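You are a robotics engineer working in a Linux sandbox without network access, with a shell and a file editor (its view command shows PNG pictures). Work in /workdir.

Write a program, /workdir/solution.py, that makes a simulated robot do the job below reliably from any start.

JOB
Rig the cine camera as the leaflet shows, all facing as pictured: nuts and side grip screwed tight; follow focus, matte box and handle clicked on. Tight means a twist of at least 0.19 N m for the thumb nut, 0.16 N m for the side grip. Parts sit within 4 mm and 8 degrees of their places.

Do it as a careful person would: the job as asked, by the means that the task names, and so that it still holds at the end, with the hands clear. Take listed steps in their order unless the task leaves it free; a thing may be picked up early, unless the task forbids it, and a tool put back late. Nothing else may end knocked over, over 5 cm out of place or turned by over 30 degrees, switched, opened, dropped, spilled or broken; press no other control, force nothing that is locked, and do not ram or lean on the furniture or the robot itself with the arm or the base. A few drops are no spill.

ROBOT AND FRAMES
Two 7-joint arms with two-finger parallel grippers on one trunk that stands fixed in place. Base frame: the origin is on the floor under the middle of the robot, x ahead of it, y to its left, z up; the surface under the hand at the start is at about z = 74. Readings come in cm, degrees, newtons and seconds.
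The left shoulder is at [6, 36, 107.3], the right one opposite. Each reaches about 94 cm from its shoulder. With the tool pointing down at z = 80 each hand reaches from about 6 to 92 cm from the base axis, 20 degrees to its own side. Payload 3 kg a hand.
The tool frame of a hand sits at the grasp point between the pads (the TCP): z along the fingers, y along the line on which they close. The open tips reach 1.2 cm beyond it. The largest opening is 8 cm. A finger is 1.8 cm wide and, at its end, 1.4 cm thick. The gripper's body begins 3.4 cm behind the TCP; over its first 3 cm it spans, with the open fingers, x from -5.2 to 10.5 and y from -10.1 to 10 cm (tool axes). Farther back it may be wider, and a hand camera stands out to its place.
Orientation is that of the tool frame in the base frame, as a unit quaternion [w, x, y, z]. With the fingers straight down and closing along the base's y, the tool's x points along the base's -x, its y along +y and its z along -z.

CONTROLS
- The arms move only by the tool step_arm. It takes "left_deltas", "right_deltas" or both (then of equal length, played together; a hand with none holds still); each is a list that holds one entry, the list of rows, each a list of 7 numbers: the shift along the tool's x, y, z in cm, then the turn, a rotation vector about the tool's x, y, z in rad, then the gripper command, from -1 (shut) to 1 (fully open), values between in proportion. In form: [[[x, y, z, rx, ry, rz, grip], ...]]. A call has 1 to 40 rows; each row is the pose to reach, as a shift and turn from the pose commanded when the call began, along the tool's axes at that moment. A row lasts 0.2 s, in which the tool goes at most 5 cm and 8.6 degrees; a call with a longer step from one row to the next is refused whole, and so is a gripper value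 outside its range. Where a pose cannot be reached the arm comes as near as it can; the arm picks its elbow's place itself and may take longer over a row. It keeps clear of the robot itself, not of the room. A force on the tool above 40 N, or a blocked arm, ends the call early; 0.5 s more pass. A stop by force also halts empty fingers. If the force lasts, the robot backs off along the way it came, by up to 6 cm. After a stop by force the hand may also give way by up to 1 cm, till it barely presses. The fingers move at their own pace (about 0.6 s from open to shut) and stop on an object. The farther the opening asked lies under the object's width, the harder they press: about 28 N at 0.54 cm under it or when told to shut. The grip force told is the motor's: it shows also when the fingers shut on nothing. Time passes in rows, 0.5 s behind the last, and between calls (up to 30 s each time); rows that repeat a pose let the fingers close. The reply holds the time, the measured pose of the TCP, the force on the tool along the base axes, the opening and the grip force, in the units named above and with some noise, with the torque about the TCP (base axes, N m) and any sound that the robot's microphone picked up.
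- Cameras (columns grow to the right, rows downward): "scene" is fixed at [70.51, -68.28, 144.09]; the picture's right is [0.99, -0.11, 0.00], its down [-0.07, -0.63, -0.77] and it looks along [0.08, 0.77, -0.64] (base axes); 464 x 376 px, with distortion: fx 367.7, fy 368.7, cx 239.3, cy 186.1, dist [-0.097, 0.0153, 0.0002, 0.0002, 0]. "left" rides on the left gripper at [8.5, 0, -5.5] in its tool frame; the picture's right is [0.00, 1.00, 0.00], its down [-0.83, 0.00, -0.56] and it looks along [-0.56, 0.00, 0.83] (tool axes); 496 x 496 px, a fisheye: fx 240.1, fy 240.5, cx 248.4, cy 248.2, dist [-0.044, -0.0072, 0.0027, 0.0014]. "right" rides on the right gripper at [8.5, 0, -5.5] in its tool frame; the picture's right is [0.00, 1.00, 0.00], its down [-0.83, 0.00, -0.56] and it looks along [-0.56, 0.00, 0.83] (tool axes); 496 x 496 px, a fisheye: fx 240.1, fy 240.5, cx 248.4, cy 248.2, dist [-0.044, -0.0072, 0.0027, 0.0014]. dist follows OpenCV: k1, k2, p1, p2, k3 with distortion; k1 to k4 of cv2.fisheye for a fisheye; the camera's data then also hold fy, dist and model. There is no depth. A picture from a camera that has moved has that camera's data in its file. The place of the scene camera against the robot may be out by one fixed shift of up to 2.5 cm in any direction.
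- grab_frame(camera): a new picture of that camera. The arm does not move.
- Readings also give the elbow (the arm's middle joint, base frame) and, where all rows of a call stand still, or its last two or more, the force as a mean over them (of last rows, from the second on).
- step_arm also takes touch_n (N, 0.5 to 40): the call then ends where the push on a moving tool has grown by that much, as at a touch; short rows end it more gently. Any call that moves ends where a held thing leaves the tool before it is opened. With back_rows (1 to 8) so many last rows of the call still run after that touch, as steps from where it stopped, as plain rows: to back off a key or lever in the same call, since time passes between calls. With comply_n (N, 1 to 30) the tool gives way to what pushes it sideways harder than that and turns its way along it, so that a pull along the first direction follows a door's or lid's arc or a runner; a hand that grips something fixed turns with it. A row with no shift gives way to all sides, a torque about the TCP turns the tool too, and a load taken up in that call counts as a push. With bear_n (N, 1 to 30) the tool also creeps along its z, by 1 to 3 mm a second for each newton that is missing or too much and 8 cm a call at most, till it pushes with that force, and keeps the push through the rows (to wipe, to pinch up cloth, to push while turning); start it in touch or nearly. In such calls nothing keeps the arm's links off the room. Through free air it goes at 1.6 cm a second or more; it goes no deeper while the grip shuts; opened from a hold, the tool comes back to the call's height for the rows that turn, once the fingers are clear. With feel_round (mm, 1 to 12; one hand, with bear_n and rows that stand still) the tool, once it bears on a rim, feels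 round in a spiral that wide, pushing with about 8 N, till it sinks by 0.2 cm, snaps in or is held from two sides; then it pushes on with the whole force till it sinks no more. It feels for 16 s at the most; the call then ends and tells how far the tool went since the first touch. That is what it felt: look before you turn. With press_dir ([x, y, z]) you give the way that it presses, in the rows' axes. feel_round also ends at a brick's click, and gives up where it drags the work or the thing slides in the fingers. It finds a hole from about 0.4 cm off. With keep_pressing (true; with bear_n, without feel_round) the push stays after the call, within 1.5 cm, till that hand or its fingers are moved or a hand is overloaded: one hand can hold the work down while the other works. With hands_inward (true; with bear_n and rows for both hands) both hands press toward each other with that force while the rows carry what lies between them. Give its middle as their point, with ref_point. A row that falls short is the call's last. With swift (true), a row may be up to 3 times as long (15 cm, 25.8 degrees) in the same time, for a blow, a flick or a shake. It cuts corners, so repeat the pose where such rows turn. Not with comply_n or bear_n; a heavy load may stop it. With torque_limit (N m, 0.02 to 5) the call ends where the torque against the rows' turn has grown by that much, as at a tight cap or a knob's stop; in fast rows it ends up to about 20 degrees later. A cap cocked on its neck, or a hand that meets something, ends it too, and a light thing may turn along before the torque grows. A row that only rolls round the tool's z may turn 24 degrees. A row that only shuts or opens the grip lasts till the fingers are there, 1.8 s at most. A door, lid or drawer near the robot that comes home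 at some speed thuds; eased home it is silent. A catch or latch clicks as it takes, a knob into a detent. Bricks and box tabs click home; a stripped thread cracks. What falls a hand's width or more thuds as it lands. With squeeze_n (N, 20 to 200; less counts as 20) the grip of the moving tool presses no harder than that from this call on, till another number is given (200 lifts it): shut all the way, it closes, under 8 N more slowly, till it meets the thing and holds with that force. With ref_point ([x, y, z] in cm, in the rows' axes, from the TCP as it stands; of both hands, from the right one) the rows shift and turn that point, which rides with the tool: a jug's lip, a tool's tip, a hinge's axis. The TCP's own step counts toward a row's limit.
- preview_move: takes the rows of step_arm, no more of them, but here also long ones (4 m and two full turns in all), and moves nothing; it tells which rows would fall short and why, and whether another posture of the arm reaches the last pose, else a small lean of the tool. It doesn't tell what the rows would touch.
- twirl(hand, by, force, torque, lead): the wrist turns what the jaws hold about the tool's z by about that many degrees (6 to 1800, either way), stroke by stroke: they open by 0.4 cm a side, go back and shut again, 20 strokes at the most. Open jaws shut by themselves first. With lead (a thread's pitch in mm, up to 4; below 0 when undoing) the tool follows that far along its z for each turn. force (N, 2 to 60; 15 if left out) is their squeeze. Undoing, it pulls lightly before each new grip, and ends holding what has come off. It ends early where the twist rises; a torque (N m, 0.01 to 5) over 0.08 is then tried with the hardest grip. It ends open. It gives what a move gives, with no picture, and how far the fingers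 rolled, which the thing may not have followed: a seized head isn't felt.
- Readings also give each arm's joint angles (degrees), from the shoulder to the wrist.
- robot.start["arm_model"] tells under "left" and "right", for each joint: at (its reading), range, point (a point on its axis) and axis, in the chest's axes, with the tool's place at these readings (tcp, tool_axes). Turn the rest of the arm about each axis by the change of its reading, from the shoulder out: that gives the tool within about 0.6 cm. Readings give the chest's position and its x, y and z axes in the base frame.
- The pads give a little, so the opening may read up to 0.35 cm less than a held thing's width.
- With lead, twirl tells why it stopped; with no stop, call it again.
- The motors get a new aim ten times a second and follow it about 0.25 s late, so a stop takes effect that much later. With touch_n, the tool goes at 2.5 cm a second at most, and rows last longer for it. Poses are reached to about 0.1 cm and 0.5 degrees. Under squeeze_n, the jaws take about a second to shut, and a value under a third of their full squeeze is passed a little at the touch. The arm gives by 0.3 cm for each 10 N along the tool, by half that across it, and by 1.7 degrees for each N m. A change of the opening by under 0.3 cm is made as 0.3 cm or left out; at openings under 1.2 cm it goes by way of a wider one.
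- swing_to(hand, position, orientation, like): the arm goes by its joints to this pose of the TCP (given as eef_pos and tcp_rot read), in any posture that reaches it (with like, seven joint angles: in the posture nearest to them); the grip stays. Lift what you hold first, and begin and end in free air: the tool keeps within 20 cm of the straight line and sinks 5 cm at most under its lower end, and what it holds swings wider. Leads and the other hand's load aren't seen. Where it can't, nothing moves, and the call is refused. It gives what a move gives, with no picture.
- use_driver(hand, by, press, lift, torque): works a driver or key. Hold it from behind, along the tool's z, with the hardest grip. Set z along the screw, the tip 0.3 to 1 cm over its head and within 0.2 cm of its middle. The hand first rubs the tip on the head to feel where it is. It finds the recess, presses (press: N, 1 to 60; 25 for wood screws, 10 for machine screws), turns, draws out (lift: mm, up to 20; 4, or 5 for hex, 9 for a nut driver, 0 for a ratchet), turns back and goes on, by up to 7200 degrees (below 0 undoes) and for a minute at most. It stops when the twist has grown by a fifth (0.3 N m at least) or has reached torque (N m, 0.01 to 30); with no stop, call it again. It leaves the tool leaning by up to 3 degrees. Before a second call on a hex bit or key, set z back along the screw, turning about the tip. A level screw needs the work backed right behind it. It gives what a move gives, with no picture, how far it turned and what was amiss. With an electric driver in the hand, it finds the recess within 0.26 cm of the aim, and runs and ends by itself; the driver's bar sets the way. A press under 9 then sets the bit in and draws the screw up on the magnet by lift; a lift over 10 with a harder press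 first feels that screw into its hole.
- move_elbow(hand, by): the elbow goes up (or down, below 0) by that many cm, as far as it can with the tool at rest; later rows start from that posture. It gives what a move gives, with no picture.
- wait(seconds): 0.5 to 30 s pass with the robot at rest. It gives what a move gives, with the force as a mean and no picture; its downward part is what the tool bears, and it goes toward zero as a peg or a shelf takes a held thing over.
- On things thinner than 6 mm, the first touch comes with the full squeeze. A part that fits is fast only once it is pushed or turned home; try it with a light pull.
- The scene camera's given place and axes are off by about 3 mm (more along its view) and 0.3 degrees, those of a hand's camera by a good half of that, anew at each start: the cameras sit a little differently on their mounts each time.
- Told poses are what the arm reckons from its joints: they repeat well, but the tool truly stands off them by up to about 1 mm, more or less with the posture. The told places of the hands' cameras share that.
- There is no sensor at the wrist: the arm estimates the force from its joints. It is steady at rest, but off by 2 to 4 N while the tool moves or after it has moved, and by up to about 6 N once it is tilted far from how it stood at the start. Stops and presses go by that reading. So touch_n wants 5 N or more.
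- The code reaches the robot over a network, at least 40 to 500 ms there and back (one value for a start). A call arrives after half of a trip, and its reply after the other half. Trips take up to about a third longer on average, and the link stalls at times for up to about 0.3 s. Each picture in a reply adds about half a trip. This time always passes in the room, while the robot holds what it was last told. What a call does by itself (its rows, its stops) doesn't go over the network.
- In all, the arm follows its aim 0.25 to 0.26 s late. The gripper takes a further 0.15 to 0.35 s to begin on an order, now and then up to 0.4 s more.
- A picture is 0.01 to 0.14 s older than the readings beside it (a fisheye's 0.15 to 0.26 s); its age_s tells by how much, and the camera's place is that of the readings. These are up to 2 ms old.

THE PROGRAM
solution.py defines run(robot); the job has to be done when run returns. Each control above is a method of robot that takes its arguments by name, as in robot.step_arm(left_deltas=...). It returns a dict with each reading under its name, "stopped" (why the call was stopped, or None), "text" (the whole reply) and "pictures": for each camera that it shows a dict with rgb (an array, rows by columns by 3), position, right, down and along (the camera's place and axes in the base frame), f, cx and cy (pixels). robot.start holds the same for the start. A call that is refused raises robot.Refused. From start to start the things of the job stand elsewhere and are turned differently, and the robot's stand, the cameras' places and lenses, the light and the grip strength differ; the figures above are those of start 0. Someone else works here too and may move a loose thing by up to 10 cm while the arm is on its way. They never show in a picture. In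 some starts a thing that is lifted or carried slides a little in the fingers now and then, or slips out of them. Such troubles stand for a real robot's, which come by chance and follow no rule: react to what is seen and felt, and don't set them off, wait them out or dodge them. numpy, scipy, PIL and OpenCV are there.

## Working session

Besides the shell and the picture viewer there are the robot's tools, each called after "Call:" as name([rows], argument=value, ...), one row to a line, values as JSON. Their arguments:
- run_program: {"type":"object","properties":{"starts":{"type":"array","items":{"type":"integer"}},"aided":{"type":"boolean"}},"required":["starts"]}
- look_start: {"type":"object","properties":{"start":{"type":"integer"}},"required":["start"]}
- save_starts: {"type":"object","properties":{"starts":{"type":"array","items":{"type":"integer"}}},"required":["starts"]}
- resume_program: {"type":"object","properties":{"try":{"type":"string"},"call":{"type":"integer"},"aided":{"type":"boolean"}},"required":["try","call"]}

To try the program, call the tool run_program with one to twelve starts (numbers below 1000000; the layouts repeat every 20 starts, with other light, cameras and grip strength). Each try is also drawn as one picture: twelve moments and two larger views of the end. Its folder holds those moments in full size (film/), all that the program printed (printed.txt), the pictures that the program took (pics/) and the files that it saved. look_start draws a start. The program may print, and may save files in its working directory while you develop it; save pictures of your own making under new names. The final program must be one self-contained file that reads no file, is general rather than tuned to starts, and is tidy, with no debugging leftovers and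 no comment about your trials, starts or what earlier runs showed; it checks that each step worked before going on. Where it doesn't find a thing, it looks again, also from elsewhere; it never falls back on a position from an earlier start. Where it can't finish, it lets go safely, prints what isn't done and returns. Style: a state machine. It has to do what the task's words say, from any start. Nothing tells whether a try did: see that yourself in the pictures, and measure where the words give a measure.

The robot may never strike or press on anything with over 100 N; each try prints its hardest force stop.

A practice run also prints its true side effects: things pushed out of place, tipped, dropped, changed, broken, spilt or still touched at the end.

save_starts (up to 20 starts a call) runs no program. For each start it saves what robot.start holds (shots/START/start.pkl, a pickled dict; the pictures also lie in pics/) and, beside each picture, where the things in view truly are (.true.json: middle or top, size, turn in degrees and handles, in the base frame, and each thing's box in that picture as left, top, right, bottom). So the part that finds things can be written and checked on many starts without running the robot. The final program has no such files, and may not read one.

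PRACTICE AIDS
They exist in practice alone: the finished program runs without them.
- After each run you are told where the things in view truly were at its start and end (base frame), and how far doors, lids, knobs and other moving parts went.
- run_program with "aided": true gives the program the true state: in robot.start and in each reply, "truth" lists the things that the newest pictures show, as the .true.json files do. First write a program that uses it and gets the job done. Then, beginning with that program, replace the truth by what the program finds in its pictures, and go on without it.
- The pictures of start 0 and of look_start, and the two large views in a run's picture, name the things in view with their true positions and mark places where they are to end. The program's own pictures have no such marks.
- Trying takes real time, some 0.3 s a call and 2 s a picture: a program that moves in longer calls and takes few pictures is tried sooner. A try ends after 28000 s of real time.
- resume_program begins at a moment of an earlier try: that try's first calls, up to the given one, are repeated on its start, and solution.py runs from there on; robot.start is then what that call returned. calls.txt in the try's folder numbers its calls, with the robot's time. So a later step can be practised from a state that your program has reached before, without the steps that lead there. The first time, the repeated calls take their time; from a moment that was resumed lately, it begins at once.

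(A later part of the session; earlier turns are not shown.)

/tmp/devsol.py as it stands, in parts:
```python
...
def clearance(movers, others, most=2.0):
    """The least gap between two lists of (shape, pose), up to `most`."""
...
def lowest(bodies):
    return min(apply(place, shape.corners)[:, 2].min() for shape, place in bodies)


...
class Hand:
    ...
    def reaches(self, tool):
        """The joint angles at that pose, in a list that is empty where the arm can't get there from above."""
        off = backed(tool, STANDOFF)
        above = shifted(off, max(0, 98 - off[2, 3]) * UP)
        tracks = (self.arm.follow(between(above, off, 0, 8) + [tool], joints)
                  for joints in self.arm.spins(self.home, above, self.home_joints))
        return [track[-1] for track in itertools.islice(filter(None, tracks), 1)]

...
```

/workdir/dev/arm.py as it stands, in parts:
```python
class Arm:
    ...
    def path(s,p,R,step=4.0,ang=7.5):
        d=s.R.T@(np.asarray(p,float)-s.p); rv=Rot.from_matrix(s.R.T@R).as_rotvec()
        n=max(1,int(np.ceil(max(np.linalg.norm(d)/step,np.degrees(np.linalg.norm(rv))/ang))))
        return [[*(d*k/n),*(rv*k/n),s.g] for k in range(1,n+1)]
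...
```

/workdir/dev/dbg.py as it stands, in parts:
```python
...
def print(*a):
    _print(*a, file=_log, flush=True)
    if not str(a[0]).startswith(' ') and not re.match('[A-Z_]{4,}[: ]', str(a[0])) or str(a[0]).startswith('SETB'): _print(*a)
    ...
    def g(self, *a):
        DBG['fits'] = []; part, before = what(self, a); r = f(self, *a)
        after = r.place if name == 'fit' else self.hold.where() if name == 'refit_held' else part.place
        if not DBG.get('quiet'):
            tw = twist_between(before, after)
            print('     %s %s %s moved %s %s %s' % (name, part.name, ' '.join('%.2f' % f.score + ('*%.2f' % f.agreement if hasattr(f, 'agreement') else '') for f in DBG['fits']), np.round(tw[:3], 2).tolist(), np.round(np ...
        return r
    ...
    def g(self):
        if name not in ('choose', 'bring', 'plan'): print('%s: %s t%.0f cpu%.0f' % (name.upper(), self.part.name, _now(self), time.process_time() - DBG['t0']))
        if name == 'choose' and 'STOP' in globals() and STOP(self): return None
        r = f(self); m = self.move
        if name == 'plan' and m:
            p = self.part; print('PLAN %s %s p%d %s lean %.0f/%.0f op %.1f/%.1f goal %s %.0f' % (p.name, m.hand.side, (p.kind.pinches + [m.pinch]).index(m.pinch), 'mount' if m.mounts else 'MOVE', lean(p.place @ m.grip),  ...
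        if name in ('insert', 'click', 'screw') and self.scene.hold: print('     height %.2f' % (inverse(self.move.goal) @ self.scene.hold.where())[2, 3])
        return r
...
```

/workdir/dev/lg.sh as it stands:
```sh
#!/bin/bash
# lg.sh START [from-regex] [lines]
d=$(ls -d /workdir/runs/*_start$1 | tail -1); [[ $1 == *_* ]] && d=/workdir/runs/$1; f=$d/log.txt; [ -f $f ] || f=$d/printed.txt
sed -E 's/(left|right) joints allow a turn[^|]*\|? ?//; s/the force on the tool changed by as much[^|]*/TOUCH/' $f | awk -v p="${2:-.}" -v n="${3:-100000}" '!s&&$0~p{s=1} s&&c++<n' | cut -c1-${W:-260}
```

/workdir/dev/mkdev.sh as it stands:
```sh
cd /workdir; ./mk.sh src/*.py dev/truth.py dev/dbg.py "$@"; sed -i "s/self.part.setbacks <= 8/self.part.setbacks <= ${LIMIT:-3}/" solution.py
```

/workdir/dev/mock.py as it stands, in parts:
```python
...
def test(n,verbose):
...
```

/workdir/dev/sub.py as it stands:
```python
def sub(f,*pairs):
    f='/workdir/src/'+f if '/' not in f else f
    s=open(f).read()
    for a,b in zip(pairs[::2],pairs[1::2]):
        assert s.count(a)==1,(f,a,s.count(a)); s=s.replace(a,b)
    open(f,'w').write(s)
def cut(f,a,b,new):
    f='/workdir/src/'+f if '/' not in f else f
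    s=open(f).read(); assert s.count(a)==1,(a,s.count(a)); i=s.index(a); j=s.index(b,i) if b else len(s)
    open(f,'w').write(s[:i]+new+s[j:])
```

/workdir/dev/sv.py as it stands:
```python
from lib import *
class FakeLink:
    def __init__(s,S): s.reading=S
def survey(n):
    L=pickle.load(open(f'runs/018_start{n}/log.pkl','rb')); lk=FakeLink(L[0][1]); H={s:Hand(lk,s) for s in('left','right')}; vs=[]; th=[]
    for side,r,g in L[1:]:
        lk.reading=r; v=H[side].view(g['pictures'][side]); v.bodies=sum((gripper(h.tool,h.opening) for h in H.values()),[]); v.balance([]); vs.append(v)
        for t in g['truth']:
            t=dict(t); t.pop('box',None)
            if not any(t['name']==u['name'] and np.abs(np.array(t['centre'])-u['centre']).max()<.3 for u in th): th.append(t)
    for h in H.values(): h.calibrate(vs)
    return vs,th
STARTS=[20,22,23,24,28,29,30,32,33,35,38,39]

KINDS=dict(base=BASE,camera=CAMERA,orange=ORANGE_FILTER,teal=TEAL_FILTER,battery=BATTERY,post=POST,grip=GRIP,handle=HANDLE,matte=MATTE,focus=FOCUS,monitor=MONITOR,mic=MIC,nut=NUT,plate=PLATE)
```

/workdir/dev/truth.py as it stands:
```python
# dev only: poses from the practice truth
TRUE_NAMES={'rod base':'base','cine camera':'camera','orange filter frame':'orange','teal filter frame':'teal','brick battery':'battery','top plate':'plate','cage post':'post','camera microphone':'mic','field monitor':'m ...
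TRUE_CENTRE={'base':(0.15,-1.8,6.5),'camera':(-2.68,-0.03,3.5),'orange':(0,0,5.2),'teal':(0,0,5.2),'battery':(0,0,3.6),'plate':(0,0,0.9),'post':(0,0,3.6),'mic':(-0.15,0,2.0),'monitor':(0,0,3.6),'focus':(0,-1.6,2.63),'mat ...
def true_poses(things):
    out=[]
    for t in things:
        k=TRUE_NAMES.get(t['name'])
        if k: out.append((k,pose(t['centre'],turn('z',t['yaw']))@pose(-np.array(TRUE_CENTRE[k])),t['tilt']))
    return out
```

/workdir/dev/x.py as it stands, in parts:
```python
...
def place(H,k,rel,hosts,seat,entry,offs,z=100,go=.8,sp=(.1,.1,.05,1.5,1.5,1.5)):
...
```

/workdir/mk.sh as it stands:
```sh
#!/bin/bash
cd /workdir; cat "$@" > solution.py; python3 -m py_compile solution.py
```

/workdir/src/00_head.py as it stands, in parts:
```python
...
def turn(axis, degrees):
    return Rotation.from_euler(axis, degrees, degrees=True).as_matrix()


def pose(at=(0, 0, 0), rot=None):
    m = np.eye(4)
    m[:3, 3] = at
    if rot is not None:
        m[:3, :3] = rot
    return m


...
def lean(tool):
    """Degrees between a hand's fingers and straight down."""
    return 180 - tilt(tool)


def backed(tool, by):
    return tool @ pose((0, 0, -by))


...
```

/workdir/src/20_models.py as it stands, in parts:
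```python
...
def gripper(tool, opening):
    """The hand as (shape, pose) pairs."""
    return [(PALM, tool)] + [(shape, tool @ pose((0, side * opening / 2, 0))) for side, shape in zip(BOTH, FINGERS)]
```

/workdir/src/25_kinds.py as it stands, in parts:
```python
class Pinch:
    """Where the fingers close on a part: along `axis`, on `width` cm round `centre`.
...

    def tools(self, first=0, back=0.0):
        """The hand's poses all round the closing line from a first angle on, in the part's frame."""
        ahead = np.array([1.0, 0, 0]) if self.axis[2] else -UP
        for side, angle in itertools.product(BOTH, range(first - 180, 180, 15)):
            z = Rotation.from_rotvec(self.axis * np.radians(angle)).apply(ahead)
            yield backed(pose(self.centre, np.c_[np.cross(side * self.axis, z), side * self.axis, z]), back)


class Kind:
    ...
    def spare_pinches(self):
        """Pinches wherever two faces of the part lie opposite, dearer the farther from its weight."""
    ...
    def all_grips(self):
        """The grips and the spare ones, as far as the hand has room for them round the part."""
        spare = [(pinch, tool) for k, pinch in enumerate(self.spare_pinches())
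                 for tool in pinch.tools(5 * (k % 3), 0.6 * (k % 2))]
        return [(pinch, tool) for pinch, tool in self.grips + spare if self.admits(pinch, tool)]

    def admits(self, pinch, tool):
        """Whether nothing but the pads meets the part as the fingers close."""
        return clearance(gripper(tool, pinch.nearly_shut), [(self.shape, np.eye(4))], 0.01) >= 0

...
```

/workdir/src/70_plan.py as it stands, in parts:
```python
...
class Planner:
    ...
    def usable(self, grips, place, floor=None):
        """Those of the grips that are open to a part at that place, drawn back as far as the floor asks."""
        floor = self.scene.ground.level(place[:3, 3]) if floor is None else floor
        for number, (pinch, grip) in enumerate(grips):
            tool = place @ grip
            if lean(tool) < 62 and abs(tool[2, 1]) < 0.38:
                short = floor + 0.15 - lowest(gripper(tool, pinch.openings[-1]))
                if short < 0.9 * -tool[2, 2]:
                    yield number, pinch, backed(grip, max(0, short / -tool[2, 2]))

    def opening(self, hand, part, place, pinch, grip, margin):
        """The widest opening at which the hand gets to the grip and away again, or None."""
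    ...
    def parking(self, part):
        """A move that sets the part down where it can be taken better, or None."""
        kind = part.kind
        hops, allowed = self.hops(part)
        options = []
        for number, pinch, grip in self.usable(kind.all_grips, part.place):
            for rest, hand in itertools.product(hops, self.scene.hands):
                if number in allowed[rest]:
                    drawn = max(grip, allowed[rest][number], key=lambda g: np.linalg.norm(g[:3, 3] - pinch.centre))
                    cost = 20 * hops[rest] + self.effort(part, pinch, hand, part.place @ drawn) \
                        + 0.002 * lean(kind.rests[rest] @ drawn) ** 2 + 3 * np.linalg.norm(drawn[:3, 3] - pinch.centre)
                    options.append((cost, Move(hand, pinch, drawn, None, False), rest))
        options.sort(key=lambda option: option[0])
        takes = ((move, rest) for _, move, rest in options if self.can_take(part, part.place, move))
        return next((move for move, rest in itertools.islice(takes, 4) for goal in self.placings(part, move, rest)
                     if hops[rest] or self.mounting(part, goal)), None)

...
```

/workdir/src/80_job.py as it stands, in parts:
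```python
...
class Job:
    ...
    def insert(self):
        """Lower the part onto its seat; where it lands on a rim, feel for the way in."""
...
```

```bash
cd /workdir; export OMP_NUM_THREADS=1 OPENBLAS_NUM_THREADS=1; cat > dev/t14.py <<'EOF'
import mock
from mock import *
def HOOK(job):
    sc,pl=job.scene,job.planner; part=sc.parts[1]; k=part.kind; sc.base.place=pose((58,8,74),turn('z',-80))
    for p in k.spare_pinches():
        if p.axis[0]==0: print(p.axis,np.round(p.centre,1),round(p.width,2),round(p.price,1))
    rng=np.random.default_rng(0); out=[]
    pins=[Pinch('y',(0,-5.13,4.0),5.2),Pinch('z',(0,-6.19,2.61),4.18),Pinch('z',(0,-7.05,2.61),3.14),Pinch('z',(0,-5.3,2.26),4.52),Pinch('z',(0,4.2,1.17),2.35),Pinch('z',(0,0,1.17),2.35),Pinch('z',(0,3,1.95),0.8),Pinch('y',(0,-6.1,.8),3.1)]
    for i,p in enumerate(pins):
        best=[]
        for n in range(1500):
            t0=rng.uniform(0,15); ts=list(p.tools(int(t0))); g=ts[rng.integers(len(ts))]; off=np.array([rng.uniform(-.7,.7),0,-rng.uniform(-0.3,.9)]); g=g@pose(off); t=part.place@g
            if lean(t)>75 or lowest(gripper(t,p.openings[-1]))<74.5 or not k.admits(p,g): continue
            bodies=[b for by in (0,2,4.5,7) for b in gripper(backed(t,by),p.openings[-1])]
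            c=clearance(bodies,sc.bodies(part)+sc.ground.rims,.6); c2=clearance(bodies,sc.bodies(part,sc.parts[13])+sc.ground.rims,.6)
            best.append((c,c2,np.round(t[:3,2],2),np.round(t[:2,0],1),np.round(off,1),bool(sc.hands[0].reaches(t)) if c2>0 else None))
        print(i,len(best))
        for j in (0,1):
            for b in sorted(best,key=lambda b:-b[j])[:3]: print('  ',j,'%.2f %.2f'%b[:2],*b[2:])
    sys.exit()
mock.HOOK=HOOK; test(38,True)
EOF
python3 dev/t14.py
```

```text
[0. 1. 0.] [ 0.  -5.1  3.9] 5.15 14.2
[0. 0. 1.] [ 0.  -1.2  1.2] 2.35 5.9
[0. 0. 1.] [0.  0.2 1.2] 2.35 8.0
[0. 0. 1.] [0.  1.6 1.2] 2.35 10.1
[0. 0. 1.] [ 1.  -4.6  2.3] 4.52 13.4
[0. 0. 1.] [-0.6 -5.2  2.3] 4.52 14.1
[0. 0. 1.] [ 0.  -7.   2.6] 3.12 14.7
[0. 0. 1.] [0.  4.  1.2] 2.35 18.0
[0. 0. 1.] [-0.8  3.   2. ] 0.8 20.7
[0. 0. 1.] [0.8 3.  2. ] 0.8 20.7
0 237
   0 0.60 0.60 [-0.05  0.36 -0.93] [0.2 0.9] [-0.   0.  -0.9] True
   0 0.54 0.60 [-0.03  0.46 -0.89] [0.2 0.9] [ 0.5  0.  -0.8] True
   0 0.52 0.60 [-0.03  0.43 -0.9 ] [0.2 0.9] [ 0.2  0.  -0.7] True
   1 -1.69 0.60 [ 0.04  0.72 -0.7 ] [0.2 0.7] [ 0.6  0.  -0.8] True
   1 0.52 0.60 [-0.03  0.43 -0.9 ] [0.2 0.9] [ 0.2  0.  -0.7] True
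   1 0.54 0.60 [-0.03  0.46 -0.89] [0.2 0.9] [ 0.5  0.  -0.8] True
1 0
2 69
   0 0.60 0.60 [ 0.28 -0.02 -0.96] [ 0.9 -0.2] [-0.5  0.  -0.7] False
   0 0.60 0.60 [ 0.23 -0.02 -0.97] [-1.   0.2] [ 0.6  0.  -0.6] True
   0 0.60 0.60 [ 0.31 -0.03 -0.95] [-0.9  0.2] [ 0.6  0.  -0.8] True
   1 0.60 0.60 [ 0.28 -0.02 -0.96] [ 0.9 -0.2] [-0.5  0.  -0.7] False
   1 0.60 0.60 [ 0.23 -0.02 -0.97] [-1.   0.2] [ 0.6  0.  -0.6] True
   1 0.60 0.60 [ 0.31 -0.03 -0.95] [-0.9  0.2] [ 0.6  0.  -0.8] True
3 108
   0 -0.16 -0.16 [ 0.79 -0.13 -0.6 ] [ 0.6 -0.1] [ 0.7  0.  -0.7] None
   0 -0.16 -0.16 [ 0.56 -0.08 -0.83] [ 0.8 -0.2] [ 0.2  0.  -0.8] None
   0 -0.16 -0.16 [ 0.51 -0.07 -0.86] [ 0.8 -0.2] [-0.2  0.  -0.8] None
   1 -0.16 -0.16 [ 0.79 -0.13 -0.6 ] [ 0.6 -0.1] [ 0.7  0.  -0.7] None
   1 -0.16 -0.16 [ 0.56 -0.08 -0.83] [ 0.8 -0.2] [ 0.2  0.  -0.8] None
   1 -0.16 -0.16 [ 0.51 -0.07 -0.86] [ 0.8 -0.2] [-0.2  0.  -0.8] None
4 43
   0 -2.05 -0.97 [-0.01  0.03 -1.  ] [-1.   0.2] [ 0.7  0.  -0.9] None
   0 -2.10 -0.93 [-0.04  0.03 -1.  ] [ 1.  -0.2] [ 0.2  0.  -0.5] None
   0 -2.13 -1.81 [-0.23  0.07 -0.97] [-1.   0.2] [ 0.2  0.  -0.7] None
   1 -2.25 -0.38 [ 0.02  0.02 -1.  ] [ 1.  -0.2] [ 0.2  0.  -0.6] None
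   1 -2.14 -0.53 [-0.03  0.03 -1.  ] [ 1.  -0.2] [-0.3  0.  -0.8] None
   1 -2.17 -0.63 [-0.04  0.03 -1.  ] [ 1.  -0.2] [-0.2  0.  -0.8] None
5 194
   0 -2.04 -2.04 [-0.31  0.08 -0.95] [ 0.9 -0.2] [-0.3  0.  -0.8] None
   0 -2.07 -2.06 [-0.18  0.06 -0.98] [ 1.  -0.2] [ 0.6  0.  -0.7] None
   0 -2.12 -2.12 [-0.13  0.05 -0.99] [-1.   0.2] [-0.1  0.  -0.9] None
   1 -2.28 -1.07 [-0.52  0.12 -0.85] [-0.8  0.1] [-0.5  0.  -0.8] None
   1 -2.30 -1.12 [-0.52  0.12 -0.85] [-0.8  0.1] [-0.4  0.  -0.8] None
   1 -2.41 -1.27 [-0.64  0.14 -0.76] [-0.7  0.1] [ 0.6  0.  -0.3] None
6 0
7 0
```

```bash
cd /workdir; export OMP_NUM_THREADS=1 OPENBLAS_NUM_THREADS=1; python3 - <<'EOF'
import sys; sys.path.insert(0,'dev')
from sub import *
sub('25_kinds.py','''        spare = [(pinch, tool) for k, pinch in enumerate(self.spare_pinches())
                 for tool in pinch.tools(5 * (k % 3), 0.6 * (k % 2))]
''','''        spare = [(pinch, tool) for pinch in self.spare_pinches() for tool in [*pinch.tools(), *pinch.tools(7, 0.7)]]
''')
sub('70_plan.py','''                short = floor + 0.15 - lowest(gripper(tool, pinch.openings[-1]))
                if short < 0.9 * -tool[2, 2]:
                    yield number, pinch, backed(grip, max(0, short / -tool[2, 2]))
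''','''                short = floor + 0.15 - lowest(gripper(tool, pinch.openings[-1]))
                grip = backed(grip, max(0, short / -tool[2, 2]))
                if pinch.shallowness(grip) < 0.9:
                    yield number, pinch, grip
''','key=lambda g: np.linalg.norm(g[:3, 3] - pinch.centre))','key=pinch.shallowness)','3 * np.linalg.norm(drawn[:3, 3] - pinch.centre)','3 * pinch.shallowness(drawn)')
sub('25_kinds.py','''    def tools(self, first''','''    def shallowness(self, tool):
        return np.linalg.norm(tool[:3, 3] - self.centre)

    def tools(self, first''')
EOF
(python3 dev/mock.py 20 22 23 24 28 29 > /tmp/a.txt 2>&1 & python3 dev/mock.py 30 32 33 35 38 39 > /tmp/b.txt 2>&1; wait); cat /tmp/a.txt /tmp/b.txt | cut -c1-150 | grep -v "rod base\|rigged\|battery l p0\|top plate" | head -120
```

```text
start 20
   follow focus l p1 MOVE lean 15/15 op 7.2/7.2 goal [74. 60. 74.] -90 cam 170 (1.3s)
   sim 934 cpu 9
start 22
   follow focus l p1 MOVE lean 15/15 op 7.2/7.2 goal [53. 53. 74.] -90 cam 180 (0.4s)
   sim 912 cpu 7
start 23
   follow focus l p1 MOVE lean 15/15 op 7.2/7.2 goal [57. 43. 74.] -90 cam 180 (0.4s)
   sim 917 cpu 8
start 24
   follow focus l p1 MOVE lean 15/15 op 7.2/7.2 goal [53. 50. 74.] -90 cam 180 (0.5s)
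   sim 914 cpu 8
start 28
   follow focus l p1 MOVE lean 0/0 op 7.2/7.2 goal [53. 64. 74.] -90 cam -0 (0.4s)
   follow focus l p0 mount lean 0/0 op 3.8/2.3 goal [53. 15. 76.] -90 cam -90 (0.1s)
   cine camera l p2 MOVE lean 23/23 op 7.5/7.5 goal [52. 63. 74.] 180 cam -90 (2.9s) at 1 [-3.1  0.   4.3] w5.5 $5
   cine camera l p0 mount lean 15/15 op 7.5/7.5 goal [53.  8. 78.] -90 cam 0 (0.1s)
   sim 946 cpu 10
start 29
   follow focus l p1 MOVE lean 8/16 op 7.2/7.2 goal [54. 44. 75.] 24 cam -158 (0.1s)
   follow focus l p1 MOVE lean 31/60 op 7.2/7.2 goal [51. 48. 74.] 0 cam -90 (0.2s)
   sim 945 cpu 8
start 30
   follow focus l p1 MOVE lean 15/15 op 7.2/7.2 goal [64. 60. 74.] -90 cam 170 (1.2s)
   follow focus l p0 mount lean 0/0 op 3.8/2.3 goal [63. 15. 76.] -80 cam -90 (0.1s)
   top handle r p0 mount lean 15/15 op 4.1/4.1 goal [64.  6. 86.] -80 cam 180 (0.2s)
   sim 912 cpu 8
start 32
   follow focus l p1 MOVE lean 15/15 op 7.2/7.2 goal [57. 46. 74.] -90 cam 180 (0.4s)
   matte box l p1 MOVE lean 61/13 op 3.0/3.0 goal [65. 42. 74.] -90 cam -0 (0.6s)
   matte box l p0 mount lean 43/0 op 3.0/3.0 goal [61.  8. 76.] -90 cam -180 (0.0s)
   sim 950 cpu 8
start 33
   follow focus l p1 MOVE lean 15/15 op 7.2/7.2 goal [64. 46. 74.] -90 cam 180 (0.4s)
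   sim 910 cpu 8
start 35
   follow focus l p1 MOVE lean 15/15 op 7.2/7.2 goal [64. 53. 74.] -90 cam 180 (0.4s)
   cine camera l p2 MOVE lean 15/15 op 7.5/7.5 goal [63. 54. 74.] 150 cam -120 (2.9s) at 1 [-3.1  0.   4.3] w5.5 $5
   cine camera l p0 mount lean 15/15 op 7.5/7.5 goal [61. -1. 78.] -90 cam -0 (0.1s)
   thumb nut r p0 MOVE lean 15/15 op 3.0/4.5 goal [ 55. -48.  74.] 0 cam -30 (0.7s)
   sim 979 cpu 11
start 38
   follow focus l p2 MOVE lean 24/23 op 7.1/7.1 goal [60. 61. 75.] -6 cam 161 (1.2s) at 1 [ 0.  -5.1  3.9] w5.1 $14
   follow focus l p1 MOVE lean 31/60 op 7.2/7.2 goal [58. 62. 74.] 180 cam 80 (0.2s)
   sim 982 cpu 9
start 39
   follow focus l p1 MOVE lean 15/15 op 7.2/7.2 goal [53. 53. 74.] -90 cam -180 (0.4s)
   sim 912 cpu 7
```

```bash
cd /workdir; LIMIT=4 bash dev/mkdev.sh
```

```text
(no output)
```

Call:
run_program(starts=[18,3,4,8,10,13,16,17], aided=true)

```text
start 18: the program ran to its end; ended at 1204 s after 563 calls; force stops 0; side effects: none; picture: runs/026_start18/film.png
truly, at the start (base frame, cm): rod base middle [81.5, 11.0, 80.5], turned 104.0 degrees; cine camera middle [75.7, 37.3, 77.9], turned -170.0 degrees; orange filter frame middle [60.0, 44.5, 79.6], turned -90.0 degrees; teal filter frame middle [60.0, 49.0, 79.6], turned -90.0 degrees; brick battery middle [64.0, 32.2, 78.0], turned -90.0 degrees; top plate middle [61.9, -27.4, 76.1], turned 101.0 degrees; cage post middle [67.3, -11.2, 78.0], turned -90.0 degrees; cage post middle [67.3, -16.2, 78.0], turned -90.0 degrees; camera microphone middle [72.8, -17.8, 76.4], turned -90.0 degrees; field monitor middle [75.3, -27.2, 78.0], turned -90.0 degrees; follow focus middle [59.1, 40.2, 76.0], turned -10.0 degrees; matte box middle [73.5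, 48.8, 79.7], turned -90.0 degrees; thumb nut middle [57.3, -11.3, 75.1], turned 90.0 degrees; thumb nut middle [57.3, -16.8, 75.1], turned 90.0 degrees; side grip middle [62.3, -13.8, 78.8], turned 90.0 degrees; top handle middle [78.3, -13.2, 77.4], turned -90.0 degrees
truly, at the end (base frame, cm): rod base middle [56.7, 9.7, 80.5], turned -80.0 degrees; cine camera middle [58.5, 10.4, 81.5], turned -80.0 degrees; orange filter frame middle [56.7, 20.8, 83.8], turned -80.0 degrees; teal filter frame middle [57.0, 18.9, 83.8], turned -80.0 degrees; brick battery middle [60.2, -0.3, 81.6], turned -81.0 degrees; top plate middle [59.0, 7.5, 86.1], turned -81.0 degrees; cage post middle [55.1, 4.7, 81.6], turned -80.0 degrees; cage post middle [63.5, 6.1, 81.6], turned -52.0 degrees; camera microphone middle [62.5, 10.7, 88.0], turned -80.0 degrees; field monitor middle [59.3, 5.4, 94.6], turned -80.0 degrees; follow focus middle [56.2, 14.6, 78.6], turned -80.0 degrees; matte box middle [56.7, 20.6, 81.3], turned -80.0 degrees; thumb nut middle [63.4, 6.1, 86.7], turned 70.0 degrees; thumb nut middle [55.1, 4.7, 86.7], turned 69.0 degrees; side grip middle [52.9, -1.8, 79.4], turned 100.0 degrees; top handle middle [58.8, 8.3, 89.0], turned -80.0 degrees
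orange filter: it is no longer where it was seen
The camera is rigged.
SETBACKS {'orange filter': 1} t 1204 cpu 71 views 96

start 3: the program ran to its end; ended at 711 s after 304 calls; force stops 0; side effects: none; picture: runs/026_start3/film.png
truly, at the start (base frame, cm): rod base middle [66.5, -15.8, 80.5], turned -165.0 degrees; cine camera middle [70.5, 16.3, 77.9], turned -90.0 degrees; orange filter frame middle [55.0, 24.5, 79.6], turned -90.0 degrees; teal filter frame middle [55.0, 29.0, 79.6], turned -90.0 degrees; brick battery middle [59.0, 12.2, 78.0], turned -90.0 degrees; top plate middle [58.0, -52.5, 76.0], turned 87.0 degrees; cage post middle [63.4, -31.7, 78.0], turned -90.0 degrees; cage post middle [63.4, -36.7, 78.0], turned -90.0 degrees; camera microphone middle [68.9, -38.3, 76.4], turned -90.0 degrees; field monitor middle [71.4, -47.7, 78.0], turned -90.0 degrees; follow focus middle [55.9, 18.0, 77.0], turned -90.0 degrees; matte box middle [68.5, 28.8, 79.7], turned -90.0 degrees; thumb nut middle [53.4, -31.7, 75.1], turned 90.0 degrees; thumb nut middle [53.4, -37.2, 75.1], turned 90.0 degrees; side grip middle [58.4, -34.2, 78.8], turned 90.0 degrees; top handle middle [74.4, -33.8, 77.4], turned -90.0 degrees
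truly, at the end (base frame, cm): rod base middle [54.5, -7.7, 80.5], turned -92.0 degrees; cine camera middle [56.3, -7.4, 81.5], turned -92.0 degrees; orange filter frame middle [56.7, 3.1, 83.8], turned -92.0 degrees; teal filter frame middle [56.6, 1.3, 83.8], turned -92.0 degrees; brick battery middle [59.0, 12.2, 78.0], turned -90.0 degrees; top plate middle [52.8, -58.5, 74.9], turned 88.0 degrees; cage post middle [60.3, -12.5, 81.6], turned -69.0 degrees; cage post middle [52.0, -12.3, 81.6], turned -92.0 degrees; camera microphone middle [68.9, -38.3, 76.4], turned -90.0 degrees; field monitor middle [71.4, -47.7, 78.0], turned -90.0 degrees; follow focus middle [54.9, -2.8, 78.6], turned -92.0 degrees; matte box middle [56.6, 3.0, 81.3], turned -92.0 degrees; thumb nut middle [53.4, -31.7, 75.1], turned 90.0 degrees; thumb nut middle [53.4, -37.2, 75.1], turned 90.0 degrees; side grip middle [48.5, -18.3, 79.4], turned 88.0 degrees; top handle middle [74.4, -33.8, 77.4], turned -90.0 degrees
cage post: it isn't seen at its seat
top plate: it is no longer where it was seen
top plate: the right hand was held up: it fell short
top plate: the right hand finds no way
top plate: the right hand finds no way
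top plate: the right hand finds no way
the right hand finds no way
Not done: top plate, thumb nut, thumb nut, microphone, battery, top handle, field monitor
SETBACKS {'cage post': 1, 'top plate': 5} t 711 cpu 49 views 68

start 4: the program ran to its end; ended at 1142 s after 554 calls; force stops 0; side effects: none; picture: runs/026_start4/film.png
truly, at the start (base frame, cm): rod base middle [58.0, -3.5, 80.5], turned 10.0 degrees; cine camera middle [71.8, 25.3, 77.9], turned 86.0 degrees; orange filter frame middle [54.4, 32.8, 79.6], turned -85.0 degrees; teal filter frame middle [54.0, 37.3, 79.6], turned -85.0 degrees; brick battery middle [59.4, 20.9, 78.0], turned -85.0 degrees; top plate middle [52.0, -36.4, 76.0], turned 124.0 degrees; cage post middle [62.6, -18.7, 78.0], turned -87.0 degrees; cage post middle [62.9, -23.7, 78.0], turned -87.0 degrees; camera microphone middle [68.5, -25.0, 76.4], turned -87.0 degrees; field monitor middle [71.4, -34.3, 78.0], turned -87.0 degrees; follow focus middle [55.9, 26.4, 77.0], turned -85.0 degrees; matte box middle [67.5, 38.2, 79.7], turned -85.0 degrees; thumb nut middle [52.6, -19.2, 75.1], turned 93.0 degrees; thumb nut middle [52.9, -24.7, 75.1], turned 93.0 degrees; side grip middle [57.8, -21.5, 78.8], turned 93.0 degrees; top handle middle [73.7, -20.2, 77.4], turned -87.0 degrees
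truly, at the end (base frame, cm): rod base middle [56.8, 1.5, 80.5], turned -91.0 degrees; cine camera middle [58.6, 1.9, 81.5], turned -91.0 degrees; orange filter frame middle [58.8, 12.3, 83.8], turned -91.0 degrees; teal filter frame middle [58.7, 10.5, 83.8], turned -91.0 degrees; brick battery middle [58.5, -9.0, 81.6], turned -91.0 degrees; top plate middle [58.6, -1.2, 86.1], turned -91.0 degrees; cage post middle [62.8, -3.3, 81.6], turned -60.0 degrees; cage post middle [54.4, -3.1, 81.6], turned -87.0 degrees; camera microphone middle [62.6, 1.3, 88.0], turned -91.0 degrees; field monitor middle [58.5, -3.2, 94.6], turned -90.0 degrees; follow focus middle [57.2, 6.4, 78.6], turned -91.0 degrees; matte box middle [58.8, 12.2, 81.3], turned -91.0 degrees; thumb nut middle [54.4, -3.1, 86.7], turned -42.0 degrees; thumb nut middle [62.8, -3.3, 86.7], turned 79.0 degrees; side grip middle [51.0, -9.2, 79.4], turned 92.0 degrees; top handle middle [58.6, -0.3, 89.0], turned -90.0 degrees
thumb nut: it is no longer where it was seen
thumb nut: it is no longer where it was seen
The camera is rigged.
SETBACKS {'thumb nut': 2} t 1142 cpu 92 views 105

start 8: the program ran to its end; ended at 1181 s after 588 calls; force stops 0; side effects: none; picture: runs/026_start8/film.png
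truly, at the start (base frame, cm): rod base middle [62.1, 12.7, 80.5], turned 9.0 degrees; cine camera middle [66.3, 39.0, 77.9], turned 166.0 degrees; orange filter frame middle [50.0, 44.5, 79.6], turned -90.0 degrees; teal filter frame middle [50.0, 49.0, 79.6], turned -90.0 degrees; brick battery middle [54.0, 32.2, 78.0], turned -90.0 degrees; top plate middle [51.1, -32.9, 75.8], turned 6.0 degrees; cage post middle [57.2, -10.7, 78.0], turned -85.0 degrees; cage post middle [57.7, -15.7, 78.0], turned -85.0 degrees; camera microphone middle [63.3, -16.8, 76.4], turned -85.0 degrees; field monitor middle [66.7, -25.9, 78.0], turned -85.0 degrees; follow focus middle [50.9, 38.0, 77.0], turned -90.0 degrees; matte box middle [63.5, 48.8, 79.7], turned -90.0 degrees; thumb nut middle [47.3, -11.7, 75.1], turned 95.0 degrees; thumb nut middle [47.8, -17.1, 75.1], turned 95.0 degrees; side grip middle [52.5, -13.7, 78.8], turned 95.0 degrees; top handle middle [68.4, -11.8, 77.4], turned -85.0 degrees
truly, at the end (base frame, cm): rod base middle [51.0, 10.1, 80.5], turned -90.0 degrees; cine camera middle [52.8, 10.5, 81.5], turned -90.0 degrees; orange filter frame middle [52.9, 20.9, 83.8], turned -90.0 degrees; teal filter frame middle [52.9, 19.1, 83.8], turned -90.0 degrees; brick battery middle [52.9, -0.4, 81.6], turned -90.0 degrees; top plate middle [52.9, 7.5, 86.1], turned -91.0 degrees; cage post middle [57.0, 5.4, 81.6], turned -62.0 degrees; cage post middle [48.7, 5.4, 81.6], turned -84.0 degrees; camera microphone middle [56.9, 10.1, 88.0], turned -91.0 degrees; field monitor middle [52.8, 5.4, 94.6], turned -90.0 degrees; follow focus middle [51.4, 15.0, 78.6], turned -90.0 degrees; matte box middle [52.9, 20.8, 81.3], turned -90.0 degrees; thumb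 nut middle [57.1, 5.4, 86.7], turned 94.0 degrees; thumb nut middle [48.7, 5.4, 86.7], turned 63.0 degrees; side grip middle [45.3, -0.7, 79.4], turned 96.0 degrees; top handle middle [52.9, 8.4, 89.0], turned -91.0 degrees
cage post: no hand can take it as it lies
cage post: it doesn't go onto its seat
cage post: it doesn't go onto its seat
orange filter: it is no longer where it was seen
The camera is rigged.
SETBACKS {'cage post': 3, 'orange filter': 1} t 1181 cpu 96 views 112

start 10: the program ran to its end; ended at 1073 s after 550 calls; force stops 0; side effects: none; picture: runs/026_start10/film.png
truly, at the start (base frame, cm): rod base middle [72.9, 8.8, 80.5], turned 94.0 degrees; cine camera middle [79.8, 35.9, 77.9], turned -85.0 degrees; orange filter frame middle [63.7, 42.8, 79.6], turned -85.0 degrees; teal filter frame middle [63.3, 47.2, 79.6], turned -85.0 degrees; brick battery middle [68.7, 30.8, 78.0], turned -85.0 degrees; top plate middle [66.7, -28.3, 76.1], turned -90.0 degrees; cage post middle [72.2, -11.1, 78.0], turned -89.0 degrees; cage post middle [72.3, -16.1, 78.0], turned -89.0 degrees; camera microphone middle [77.9, -17.6, 76.4], turned -89.0 degrees; field monitor middle [80.5, -27.0, 78.0], turned -89.0 degrees; follow focus middle [65.2, 36.4, 77.0], turned -85.0 degrees; matte box middle [76.7, 48.2, 79.7], turned -85.0 degrees; thumb nut middle [62.2, -11.3, 75.1], turned 91.0 degrees; thumb nut middle [62.3, -16.8, 75.1], turned 91.0 degrees; side grip middle [67.3, -13.7, 78.8], turned 91.0 degrees; top handle middle [83.3, -12.9, 77.4], turned -89.0 degrees
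truly, at the end (base frame, cm): rod base middle [61.6, 9.8, 80.5], turned -80.0 degrees; cine camera middle [63.4, 10.5, 81.5], turned -80.0 degrees; orange filter frame middle [61.6, 20.7, 83.8], turned -80.0 degrees; teal filter frame middle [61.9, 18.9, 83.8], turned -80.0 degrees; brick battery middle [65.3, -0.2, 81.6], turned -80.0 degrees; top plate middle [64.0, 7.5, 86.1], turned -80.0 degrees; cage post middle [60.1, 4.8, 81.6], turned -79.0 degrees; cage post middle [68.4, 6.2, 81.6], turned -51.0 degrees; camera microphone middle [67.5, 10.8, 88.0], turned -80.0 degrees; field monitor middle [64.3, 5.5, 94.6], turned -79.0 degrees; follow focus middle [61.1, 14.7, 78.6], turned -80.0 degrees; matte box middle [61.6, 20.7, 81.3], turned -80.0 degrees; thumb nut middle [68.4, 6.2, 86.7], turned 78.0 degrees; thumb nut middle [60.1, 4.8, 86.7], turned 8.0 degrees; side grip middle [57.9, -1.8, 79.4], turned 101.0 degrees; top handle middle [63.8, 8.4, 89.0], turned -80.0 degrees
top plate: it slipped out of the fingers
The camera is rigged.
SETBACKS {'top plate': 1} t 1073 cpu 57 views 96

start 13: the program ran to its end; ended at 1189 s after 502 calls; force stops 0; side effects: none; picture: runs/026_start13/film.png
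truly, at the start (base frame, cm): rod base middle [56.8, -4.3, 80.5], turned 42.0 degrees; cine camera middle [70.5, 21.3, 77.9], turned -90.0 degrees; orange filter frame middle [55.0, 29.5, 79.6], turned -90.0 degrees; teal filter frame middle [55.0, 34.0, 79.6], turned -90.0 degrees; brick battery middle [59.0, 17.2, 78.0], turned -90.0 degrees; top plate middle [54.7, -48.4, 75.8], turned -123.0 degrees; cage post middle [61.5, -27.0, 78.0], turned -90.0 degrees; cage post middle [61.5, -32.0, 78.0], turned -90.0 degrees; camera microphone middle [67.0, -33.6, 76.4], turned -90.0 degrees; field monitor middle [69.5, -43.0, 78.0], turned -90.0 degrees; follow focus middle [55.9, 23.0, 77.0], turned -90.0 degrees; matte box middle [72.9, 33.2, 79.7], turned -78.0 degrees; thumb nut middle [51.5, -27.0, 75.1], turned 90.0 degrees; thumb nut middle [51.5, -32.5, 75.1], turned 90.0 degrees; side grip middle [56.5, -29.5, 78.8], turned 90.0 degrees; top handle middle [72.5, -29.0, 77.4], turned -90.0 degrees
truly, at the end (base frame, cm): rod base middle [53.9, -4.7, 80.5], turned -90.0 degrees; cine camera middle [55.7, -4.2, 81.5], turned -90.0 degrees; orange filter frame middle [55.8, 6.2, 83.8], turned -91.0 degrees; teal filter frame middle [55.8, 4.4, 83.8], turned -91.0 degrees; brick battery middle [55.7, -15.1, 81.6], turned -90.0 degrees; top plate middle [55.7, -7.2, 86.1], turned -91.0 degrees; cage post middle [51.5, -9.3, 81.6], turned -90.0 degrees; cage post middle [59.9, -9.3, 81.6], turned -63.0 degrees; camera microphone middle [59.7, -4.6, 88.0], turned -91.0 degrees; field monitor middle [55.6, -9.3, 94.6], turned -90.0 degrees; follow focus middle [54.2, 0.3, 78.6], turned -90.0 degrees; matte box middle [55.7, 6.1, 81.3], turned -91.0 degrees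; thumb nut middle [59.9, -9.3, 86.7], turned 146.0 degrees; thumb nut middle [51.5, -9.3, 86.7], turned 56.0 degrees; side grip middle [48.2, -15.4, 79.4], turned 90.0 degrees; top handle middle [55.7, -6.4, 89.0], turned -91.0 degrees
The camera is rigged.
SETBACKS {} t 1188 cpu 59 views 81

start 16: the program ran to its end; ended at 1095 s after 496 calls; force stops 0; side effects: none; picture: runs/026_start16/film.png
truly, at the start (base frame, cm): rod base middle [65.9, 7.1, 80.5], turned -93.0 degrees; cine camera middle [65.5, 31.3, 77.9], turned -90.0 degrees; orange filter frame middle [50.0, 39.5, 79.6], turned -90.0 degrees; teal filter frame middle [50.0, 44.0, 79.6], turned -90.0 degrees; brick battery middle [54.0, 27.2, 78.0], turned -90.0 degrees; top plate middle [54.7, -33.6, 76.1], turned -138.0 degrees; cage post middle [58.1, -16.2, 78.0], turned -88.0 degrees; cage post middle [58.2, -21.2, 78.0], turned -88.0 degrees; camera microphone middle [63.8, -22.6, 76.4], turned -88.0 degrees; field monitor middle [66.6, -31.9, 78.0], turned -88.0 degrees; follow focus middle [50.9, 33.0, 77.0], turned -90.0 degrees; matte box middle [63.5, 43.8, 79.7], turned -90.0 degrees; thumb nut middle [48.1, -16.5, 75.1], turned 92.0 degrees; thumb nut middle [48.3, -22.0, 75.1], turned 92.0 degrees; side grip middle [53.1, -18.8, 78.8], turned 92.0 degrees; top handle middle [69.1, -17.8, 77.4], turned -88.0 degrees
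truly, at the end (base frame, cm): rod base middle [52.5, 4.4, 80.5], turned -91.0 degrees; cine camera middle [54.3, 4.8, 81.5], turned -91.0 degrees; orange filter frame middle [54.4, 15.2, 83.8], turned -91.0 degrees; teal filter frame middle [54.4, 13.4, 83.8], turned -91.0 degrees; brick battery middle [54.2, -6.1, 81.6], turned -91.0 degrees; top plate middle [54.3, 1.7, 86.1], turned -91.0 degrees; cage post middle [58.5, -0.3, 81.6], turned -61.0 degrees; cage post middle [50.0, -0.2, 81.6], turned -88.0 degrees; camera microphone middle [58.3, 4.3, 88.0], turned -90.0 degrees; field monitor middle [54.3, -0.4, 94.6], turned -90.0 degrees; follow focus middle [52.8, 9.3, 78.6], turned -91.0 degrees; matte box middle [54.4, 15.1, 81.3], turned -91.0 degrees; thumb nut middle [50.1, -0.3, 86.7], turned -1.0 degrees; thumb nut middle [58.5, -0.3, 86.7], turned 89.0 degrees; side grip middle [46.7, -6.3, 79.4], turned 92.0 degrees; top handle middle [54.3, 2.6, 89.0], turned -90.0 degrees
The camera is rigged.
SETBACKS {} t 1094 cpu 44 views 81

start 17: the program ran to its end; ended at 1225 s after 589 calls; force stops 0; side effects: none; picture: runs/026_start17/film.png
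truly, at the start (base frame, cm): rod base middle [58.9, 10.0, 80.5], turned -56.0 degrees; cine camera middle [65.5, 36.3, 77.9], turned -90.0 degrees; orange filter frame middle [50.0, 44.5, 79.6], turned -90.0 degrees; teal filter frame middle [50.0, 49.0, 79.6], turned -90.0 degrees; brick battery middle [54.0, 32.2, 78.0], turned -90.0 degrees; top plate middle [51.9, -32.1, 75.9], turned 113.0 degrees; cage post middle [57.5, -11.1, 78.0], turned -89.0 degrees; cage post middle [57.6, -16.1, 78.0], turned -89.0 degrees; camera microphone middle [63.1, -17.5, 76.4], turned -89.0 degrees; field monitor middle [65.9, -26.8, 78.0], turned -89.0 degrees; follow focus middle [50.9, 38.0, 77.0], turned -90.0 degrees; matte box middle [63.5, 48.8, 79.7], turned -90.0 degrees; thumb nut middle [47.5, -11.3, 75.1], turned 91.0 degrees; thumb nut middle [47.6, -16.8, 75.1], turned 91.0 degrees; side grip middle [52.5, -13.7, 78.8], turned 91.0 degrees; top handle middle [68.5, -12.8, 77.4], turned -89.0 degrees
truly, at the end (base frame, cm): rod base middle [51.8, 9.1, 80.5], turned -91.0 degrees; cine camera middle [53.6, 9.6, 81.5], turned -91.0 degrees; orange filter frame middle [53.9, 20.0, 83.8], turned -91.0 degrees; teal filter frame middle [53.8, 18.2, 83.8], turned -91.0 degrees; brick battery middle [53.4, -1.4, 81.6], turned -92.0 degrees; top plate middle [53.6, 6.5, 86.1], turned -91.0 degrees; cage post middle [57.7, 4.3, 81.6], turned -66.0 degrees; cage post middle [49.3, 4.5, 81.6], turned -90.0 degrees; camera microphone middle [57.7, 9.0, 88.0], turned -91.0 degrees; field monitor middle [53.6, 4.4, 94.6], turned -91.0 degrees; follow focus middle [52.2, 14.1, 78.6], turned -92.0 degrees; matte box middle [53.9, 19.8, 81.3], turned -91.0 degrees;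 thumb nut middle [57.8, 4.4, 86.7], turned 146.0 degrees; thumb nut middle [49.4, 4.5, 86.7], turned 58.0 degrees; side grip middle [45.9, -1.5, 79.4], turned 90.0 degrees; top handle middle [53.6, 7.3, 89.0], turned -91.0 degrees
follow focus: it slipped out of the fingers
top plate: it slipped out of the fingers
thumb nut: no hand can take it as it lies
The camera is rigged.
SETBACKS {'follow focus': 1, 'top plate': 1, 'thumb nut': 1} t 1224 cpu 114 views 116
```

```bash
cd /workdir; W=200 bash dev/lg.sh 3 'PLAN cage post' 200 | grep -v " view " | head -32; echo ......; W=200 bash dev/lg.sh 3 'PLAN top plate' 200 | awk '/^SURVEY/{print; s=1; next} /stock|^[a-zA-Z]/{s=0} !s' | head -60
```

```text
PLAN cage post right p0 mount lean 0/0 op 3.6/3.6 goal [ 52.2 -12.   78. ] 0 y [0.  0.  6.3] w1.6
APPROACH: cage post t322 cpu24
   #144 t325 r n1  -> [48.92, -18.12, 89.12] w3.55 F[4, -2, 2] G0 Tz-0.09 yaw-99 
   #145 t329 r n15  -> [63.65, -36.56, 87.52] w3.55 F[-1, 0, 1] G0 Tz-0.06 yaw-179 
     fit cage post 0.68*0.88 moved [-0.04, -0.03, -0.03] [0.1, -0.1, -0.1] ERR [0.12, 0.02, -0.03] yaw 0.0 tilt 0.1/0.0
GRASP: cage post t329 cpu25
   #147 t331 r n1  -> [63.53, -36.63, 86.7] w3.55 F[1, -2, 2] G0 Tz-0.07 yaw180 
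   #148 t334 r n15 {'touch_n': 7} -> [63.58, -36.66, 80.7] w3.55 F[1, 0, 0] G0 Tz0.06 yaw180 
   #149 t336 r n1  -> [63.57, -36.66, 80.7] w1.57 F[1, 0, 0] G31 Tz0.06 yaw180 
   #150 t338 r n5 {'touch_n': 20} -> [63.56, -36.71, 83.04] w1.57 F[3, -2, -1] G31 Tz0.04 yaw180 
ALIGN: cage post t338 cpu25
   #151 t342 r n18  -> [52.44, -11.92, 96.95] w1.57 F[2, -1, -1] G31 Tz0.00 yaw180 
     refit_rig rod base 0.53*0.74 moved [-0.05, -0.02, -0.11] [0.1, -0.0, -0.3] ERR [0.08, 0.16, -0.07] yaw -0.2 tilt 0.0/0.0
     refit_held cage post 0.63 0.67 moved [0.07, -0.01, 0.01] [-0.2, -0.3, -0.0] ERR [0.14, 0.06, -0.07] yaw 0.0 tilt 0.5/0.0
   #153 t346 r n8 {'touch_n': 8} -> [52.14, -11.97, 93.88] w1.57 F[0, 0, 0] G31 Tz0.00 yaw179 
     refit_rig rod base 0.52*0.74 moved [0.0, 0.01, -0.01] [-0.0, 0.0, 0.0] ERR [0.08, 0.17, -0.08] yaw -0.2 tilt 0.0/0.0
     refit_held cage post 0.63 0.66 moved [0.0, -0.01, -0.01] [-0.1, 0.2, 0.0] ERR [0.15, 0.01, -0.06] yaw 0.0 tilt 0.5/0.0
INSERT: cage post t346 cpu25
   #155 t348 r n2  -> [52.15, -11.95, 93.69] w1.57 F[1, -1, 0] G31 Tz0.02 yaw179 
   #156 t354 r n29 {'touch_n': 7} -> [52.23, -12.02, 84.29] w1.57 F[2, 0, 4] G32 Tz0.08 yaw179 stopped in row 28 (right hand): TOUCH
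     height 0.06
RELEASE: cage post t354 cpu25
   #157 t356 r n1  -> [52.23, -12.02, 84.28] w3.56 F[1, 0, 4] G0 Tz0.09 yaw179 
   #158 t358 r n7  -> [52.17, -11.96, 91.3] w3.56 F[1, 0, 1] G0 Tz-0.01 yaw179 
     fit cage post 0.48*0.90 moved [0.01, 0.04, 0.01] [0.5, 0.1, 0.0] ERR [0.08, 0.11, -0.1] yaw 0.0 tilt 0.5/0.0
PLAN cage post right p0 mount lean 0/0 op 3.6/3.6 goal [ 60.6 -12.   77.9] 30 y [0.  0.  6.3] w1.6
APPROACH: cage post t358 cpu26
   #160 t360 r n1  -> [52.18, -11.96, 91.29] w3.56 F[1, 0, 1] G0 Tz-0.01 yaw179 
   #161 t366 r n24  -> [63.4, -31.71, 87.7] w3.56 F[0, 1, 1] G0 Tz-0.03 yaw-30 
     fit cage post 0.66*0.91 moved [-0.06, 0.1, -0.1] [-0.0, 0.1, 0.6] ERR [-0.0, 0.09, -0.1] yaw 0.0 tilt 0.1/0.0
GRASP: cage post t366 cpu26
   #163 t367 r n1  -> [63.33, -31.56, 86.66] w3.56 F[0, 0, 0] G0 Tz0.13 yaw-30 
......
PLAN top plate right p1 mount lean 17/0 op 3.0/3.0 goal [ 56.2 -10.3  85.2] -92 x [2.1 0.  2.1] w1.0
APPROACH: top plate t633 cpu42
   #271 t635 r n1  -> [46.15, -47.0, 106.27] w2.95 F[1, 0, 1] G0 Tz-0.12 yaw-180 
   #272 t639 l n17  -> [46.14, 47.05, 106.08] w4.55 F[0, -1, -2] G0 Tz0.08 yaw180 
   #273 t642 r n8  -> [58.05, -52.88, 88.22] w2.95 F[1, -2, 0] G0 Tz0.02 yaw177 
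   #274 t644 r n9 {'touch_n': 12} -> [58.07, -52.87, 84.22] w2.95 F[1, -2, 2] G0 Tz-0.08 yaw177 
   #275 view 56 right
     fit top plate 0.07*0.59 moved [0.44, -0.36, 0.08] [-0.7, 0.4, 1.0] ERR [5.69, 5.66, 1.07] yaw -0.4 tilt 16.1/0.0
top plate: it is no longer where it was seen
RECOVER: top plate t644 cpu42
   #276 t647 r n5  -> [58.08, -54.03, 88.04] w2.95 F[0, -2, 0] G0 Tz-0.14 yaw177 
SURVEY: top plate t647 cpu42
     stock top plate [52.9, -58.5, 73.8]/88/0, thumb nut [53.4, -37.2, 74.3]/0/0, thumb nut [53.4, -31.7, 74.4]/0/0, microphone [69.0, -38.7, 74.2]/-90/0, battery [59.0, 12.2, 74.4]/-90/0, top handle 
     fit follow focus 0.50*0.70 moved [-0.0, 0.05, 0.05] [0.5, -0.3, 0.2] ERR [-0.04, 0.06, 0.09] yaw 0.5 tilt 0.7/0.0
     fit side grip 0.73*0.89 moved [0.06, -0.02, 0.09] [-0.4, 0.2, 0.2] ERR [0.07, 0.06, 0.09] yaw 0.0 tilt 0.4/0.0
     fit cage post 0.55*0.79 moved [-0.07, 0.02, -0.0] [-0.4, -0.4, -0.0] ERR [-0.11, 0.11, -0.0] yaw 0.0 tilt 0.5/0.0
     fit cage post 0.50*0.90 moved [-0.01, 0.01, -0.01] [0.1, -0.4, -0.1] ERR [0.04, 0.02, -0.01] yaw 0.0 tilt 0.5/0.0
     fit cine camera 0.57*0.85 moved [-0.02, -0.02, -0.03] [0.2, -0.6, -0.3] ERR [-0.03, 0.08, -0.02] yaw -0.1 tilt 0.7/0.0
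     fit matte box 0.54*0.77 moved [-0.06, -0.1, 0.02] [-0.6, 0.2, -0.3] ERR [0.02, 0.02, 0.02] yaw -0.1 tilt 0.5/0.0
     fit teal filter 0.45*0.88 moved [-0.05, -0.14, 0.07] [-1.1, 0.5, -0.2] ERR [0.0, -0.03, 0.1] yaw 0.0 tilt 1.3/0.0
     fit orange filter 0.43*0.84 moved [-0.01, 0.0, 0.1] [-0.0, 0.4, 0.1] ERR [-0.01, 0.01, 0.13] yaw 0.0 tilt 0.4/0.0
PLAN top plate right p0 mount lean 15/15 op 8.0/8.0 goal [ 56.2 -10.3  85.2] -92 x [0.  0.  1.2] w7.0
APPROACH: top plate t694 cpu47
   #301 t702 r n1  -> [61.53, -54.49, 98.98] w7.99 F[0, -3, 3] G0 Tz0.03 yaw-30 
   #302 t706 r n14  -> [54.87, -58.63, 94.32] w7.99 F[-1, -2, -1] G0 Tz-0.03 yaw-2 
   #303 t708 r n25 {'touch_n': 12} -> [54.83, -58.49, 91.96] w7.99 F[2, 0, 3] G0 Tz0.09 yaw-2 right hand out of reach, approached as far as the arm can: row 6 (row 6: joint 1, 7 at its end (1 is at th
top plate: the right hand was held up: it fell short
RECOVER: top plate t708 cpu48
SURVEY: top plate t708 cpu48
top plate: the right hand finds no way
RECOVER: top plate t708 cpu48
SURVEY: top plate t708 cpu48
top plate: the right hand finds no way
RECOVER: top plate t708 cpu48
SURVEY: top plate t708 cpu48
top plate: the right hand finds no way
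FINISH: top plate t708 cpu49
LOWER: top plate t708 cpu49
   #304 t711 l n6  -> [46.1, 47.05, 106.03] w4.55 F[1, -1, -2] G0 Tz0.06 yaw180 
the right hand finds no way
Not done: top plate, thumb nut, thumb nut, microphone, battery, top handle, field monitor
SETBACKS {'cage post': 1, 'top plate': 5} t 711 cpu 49 views 68
```

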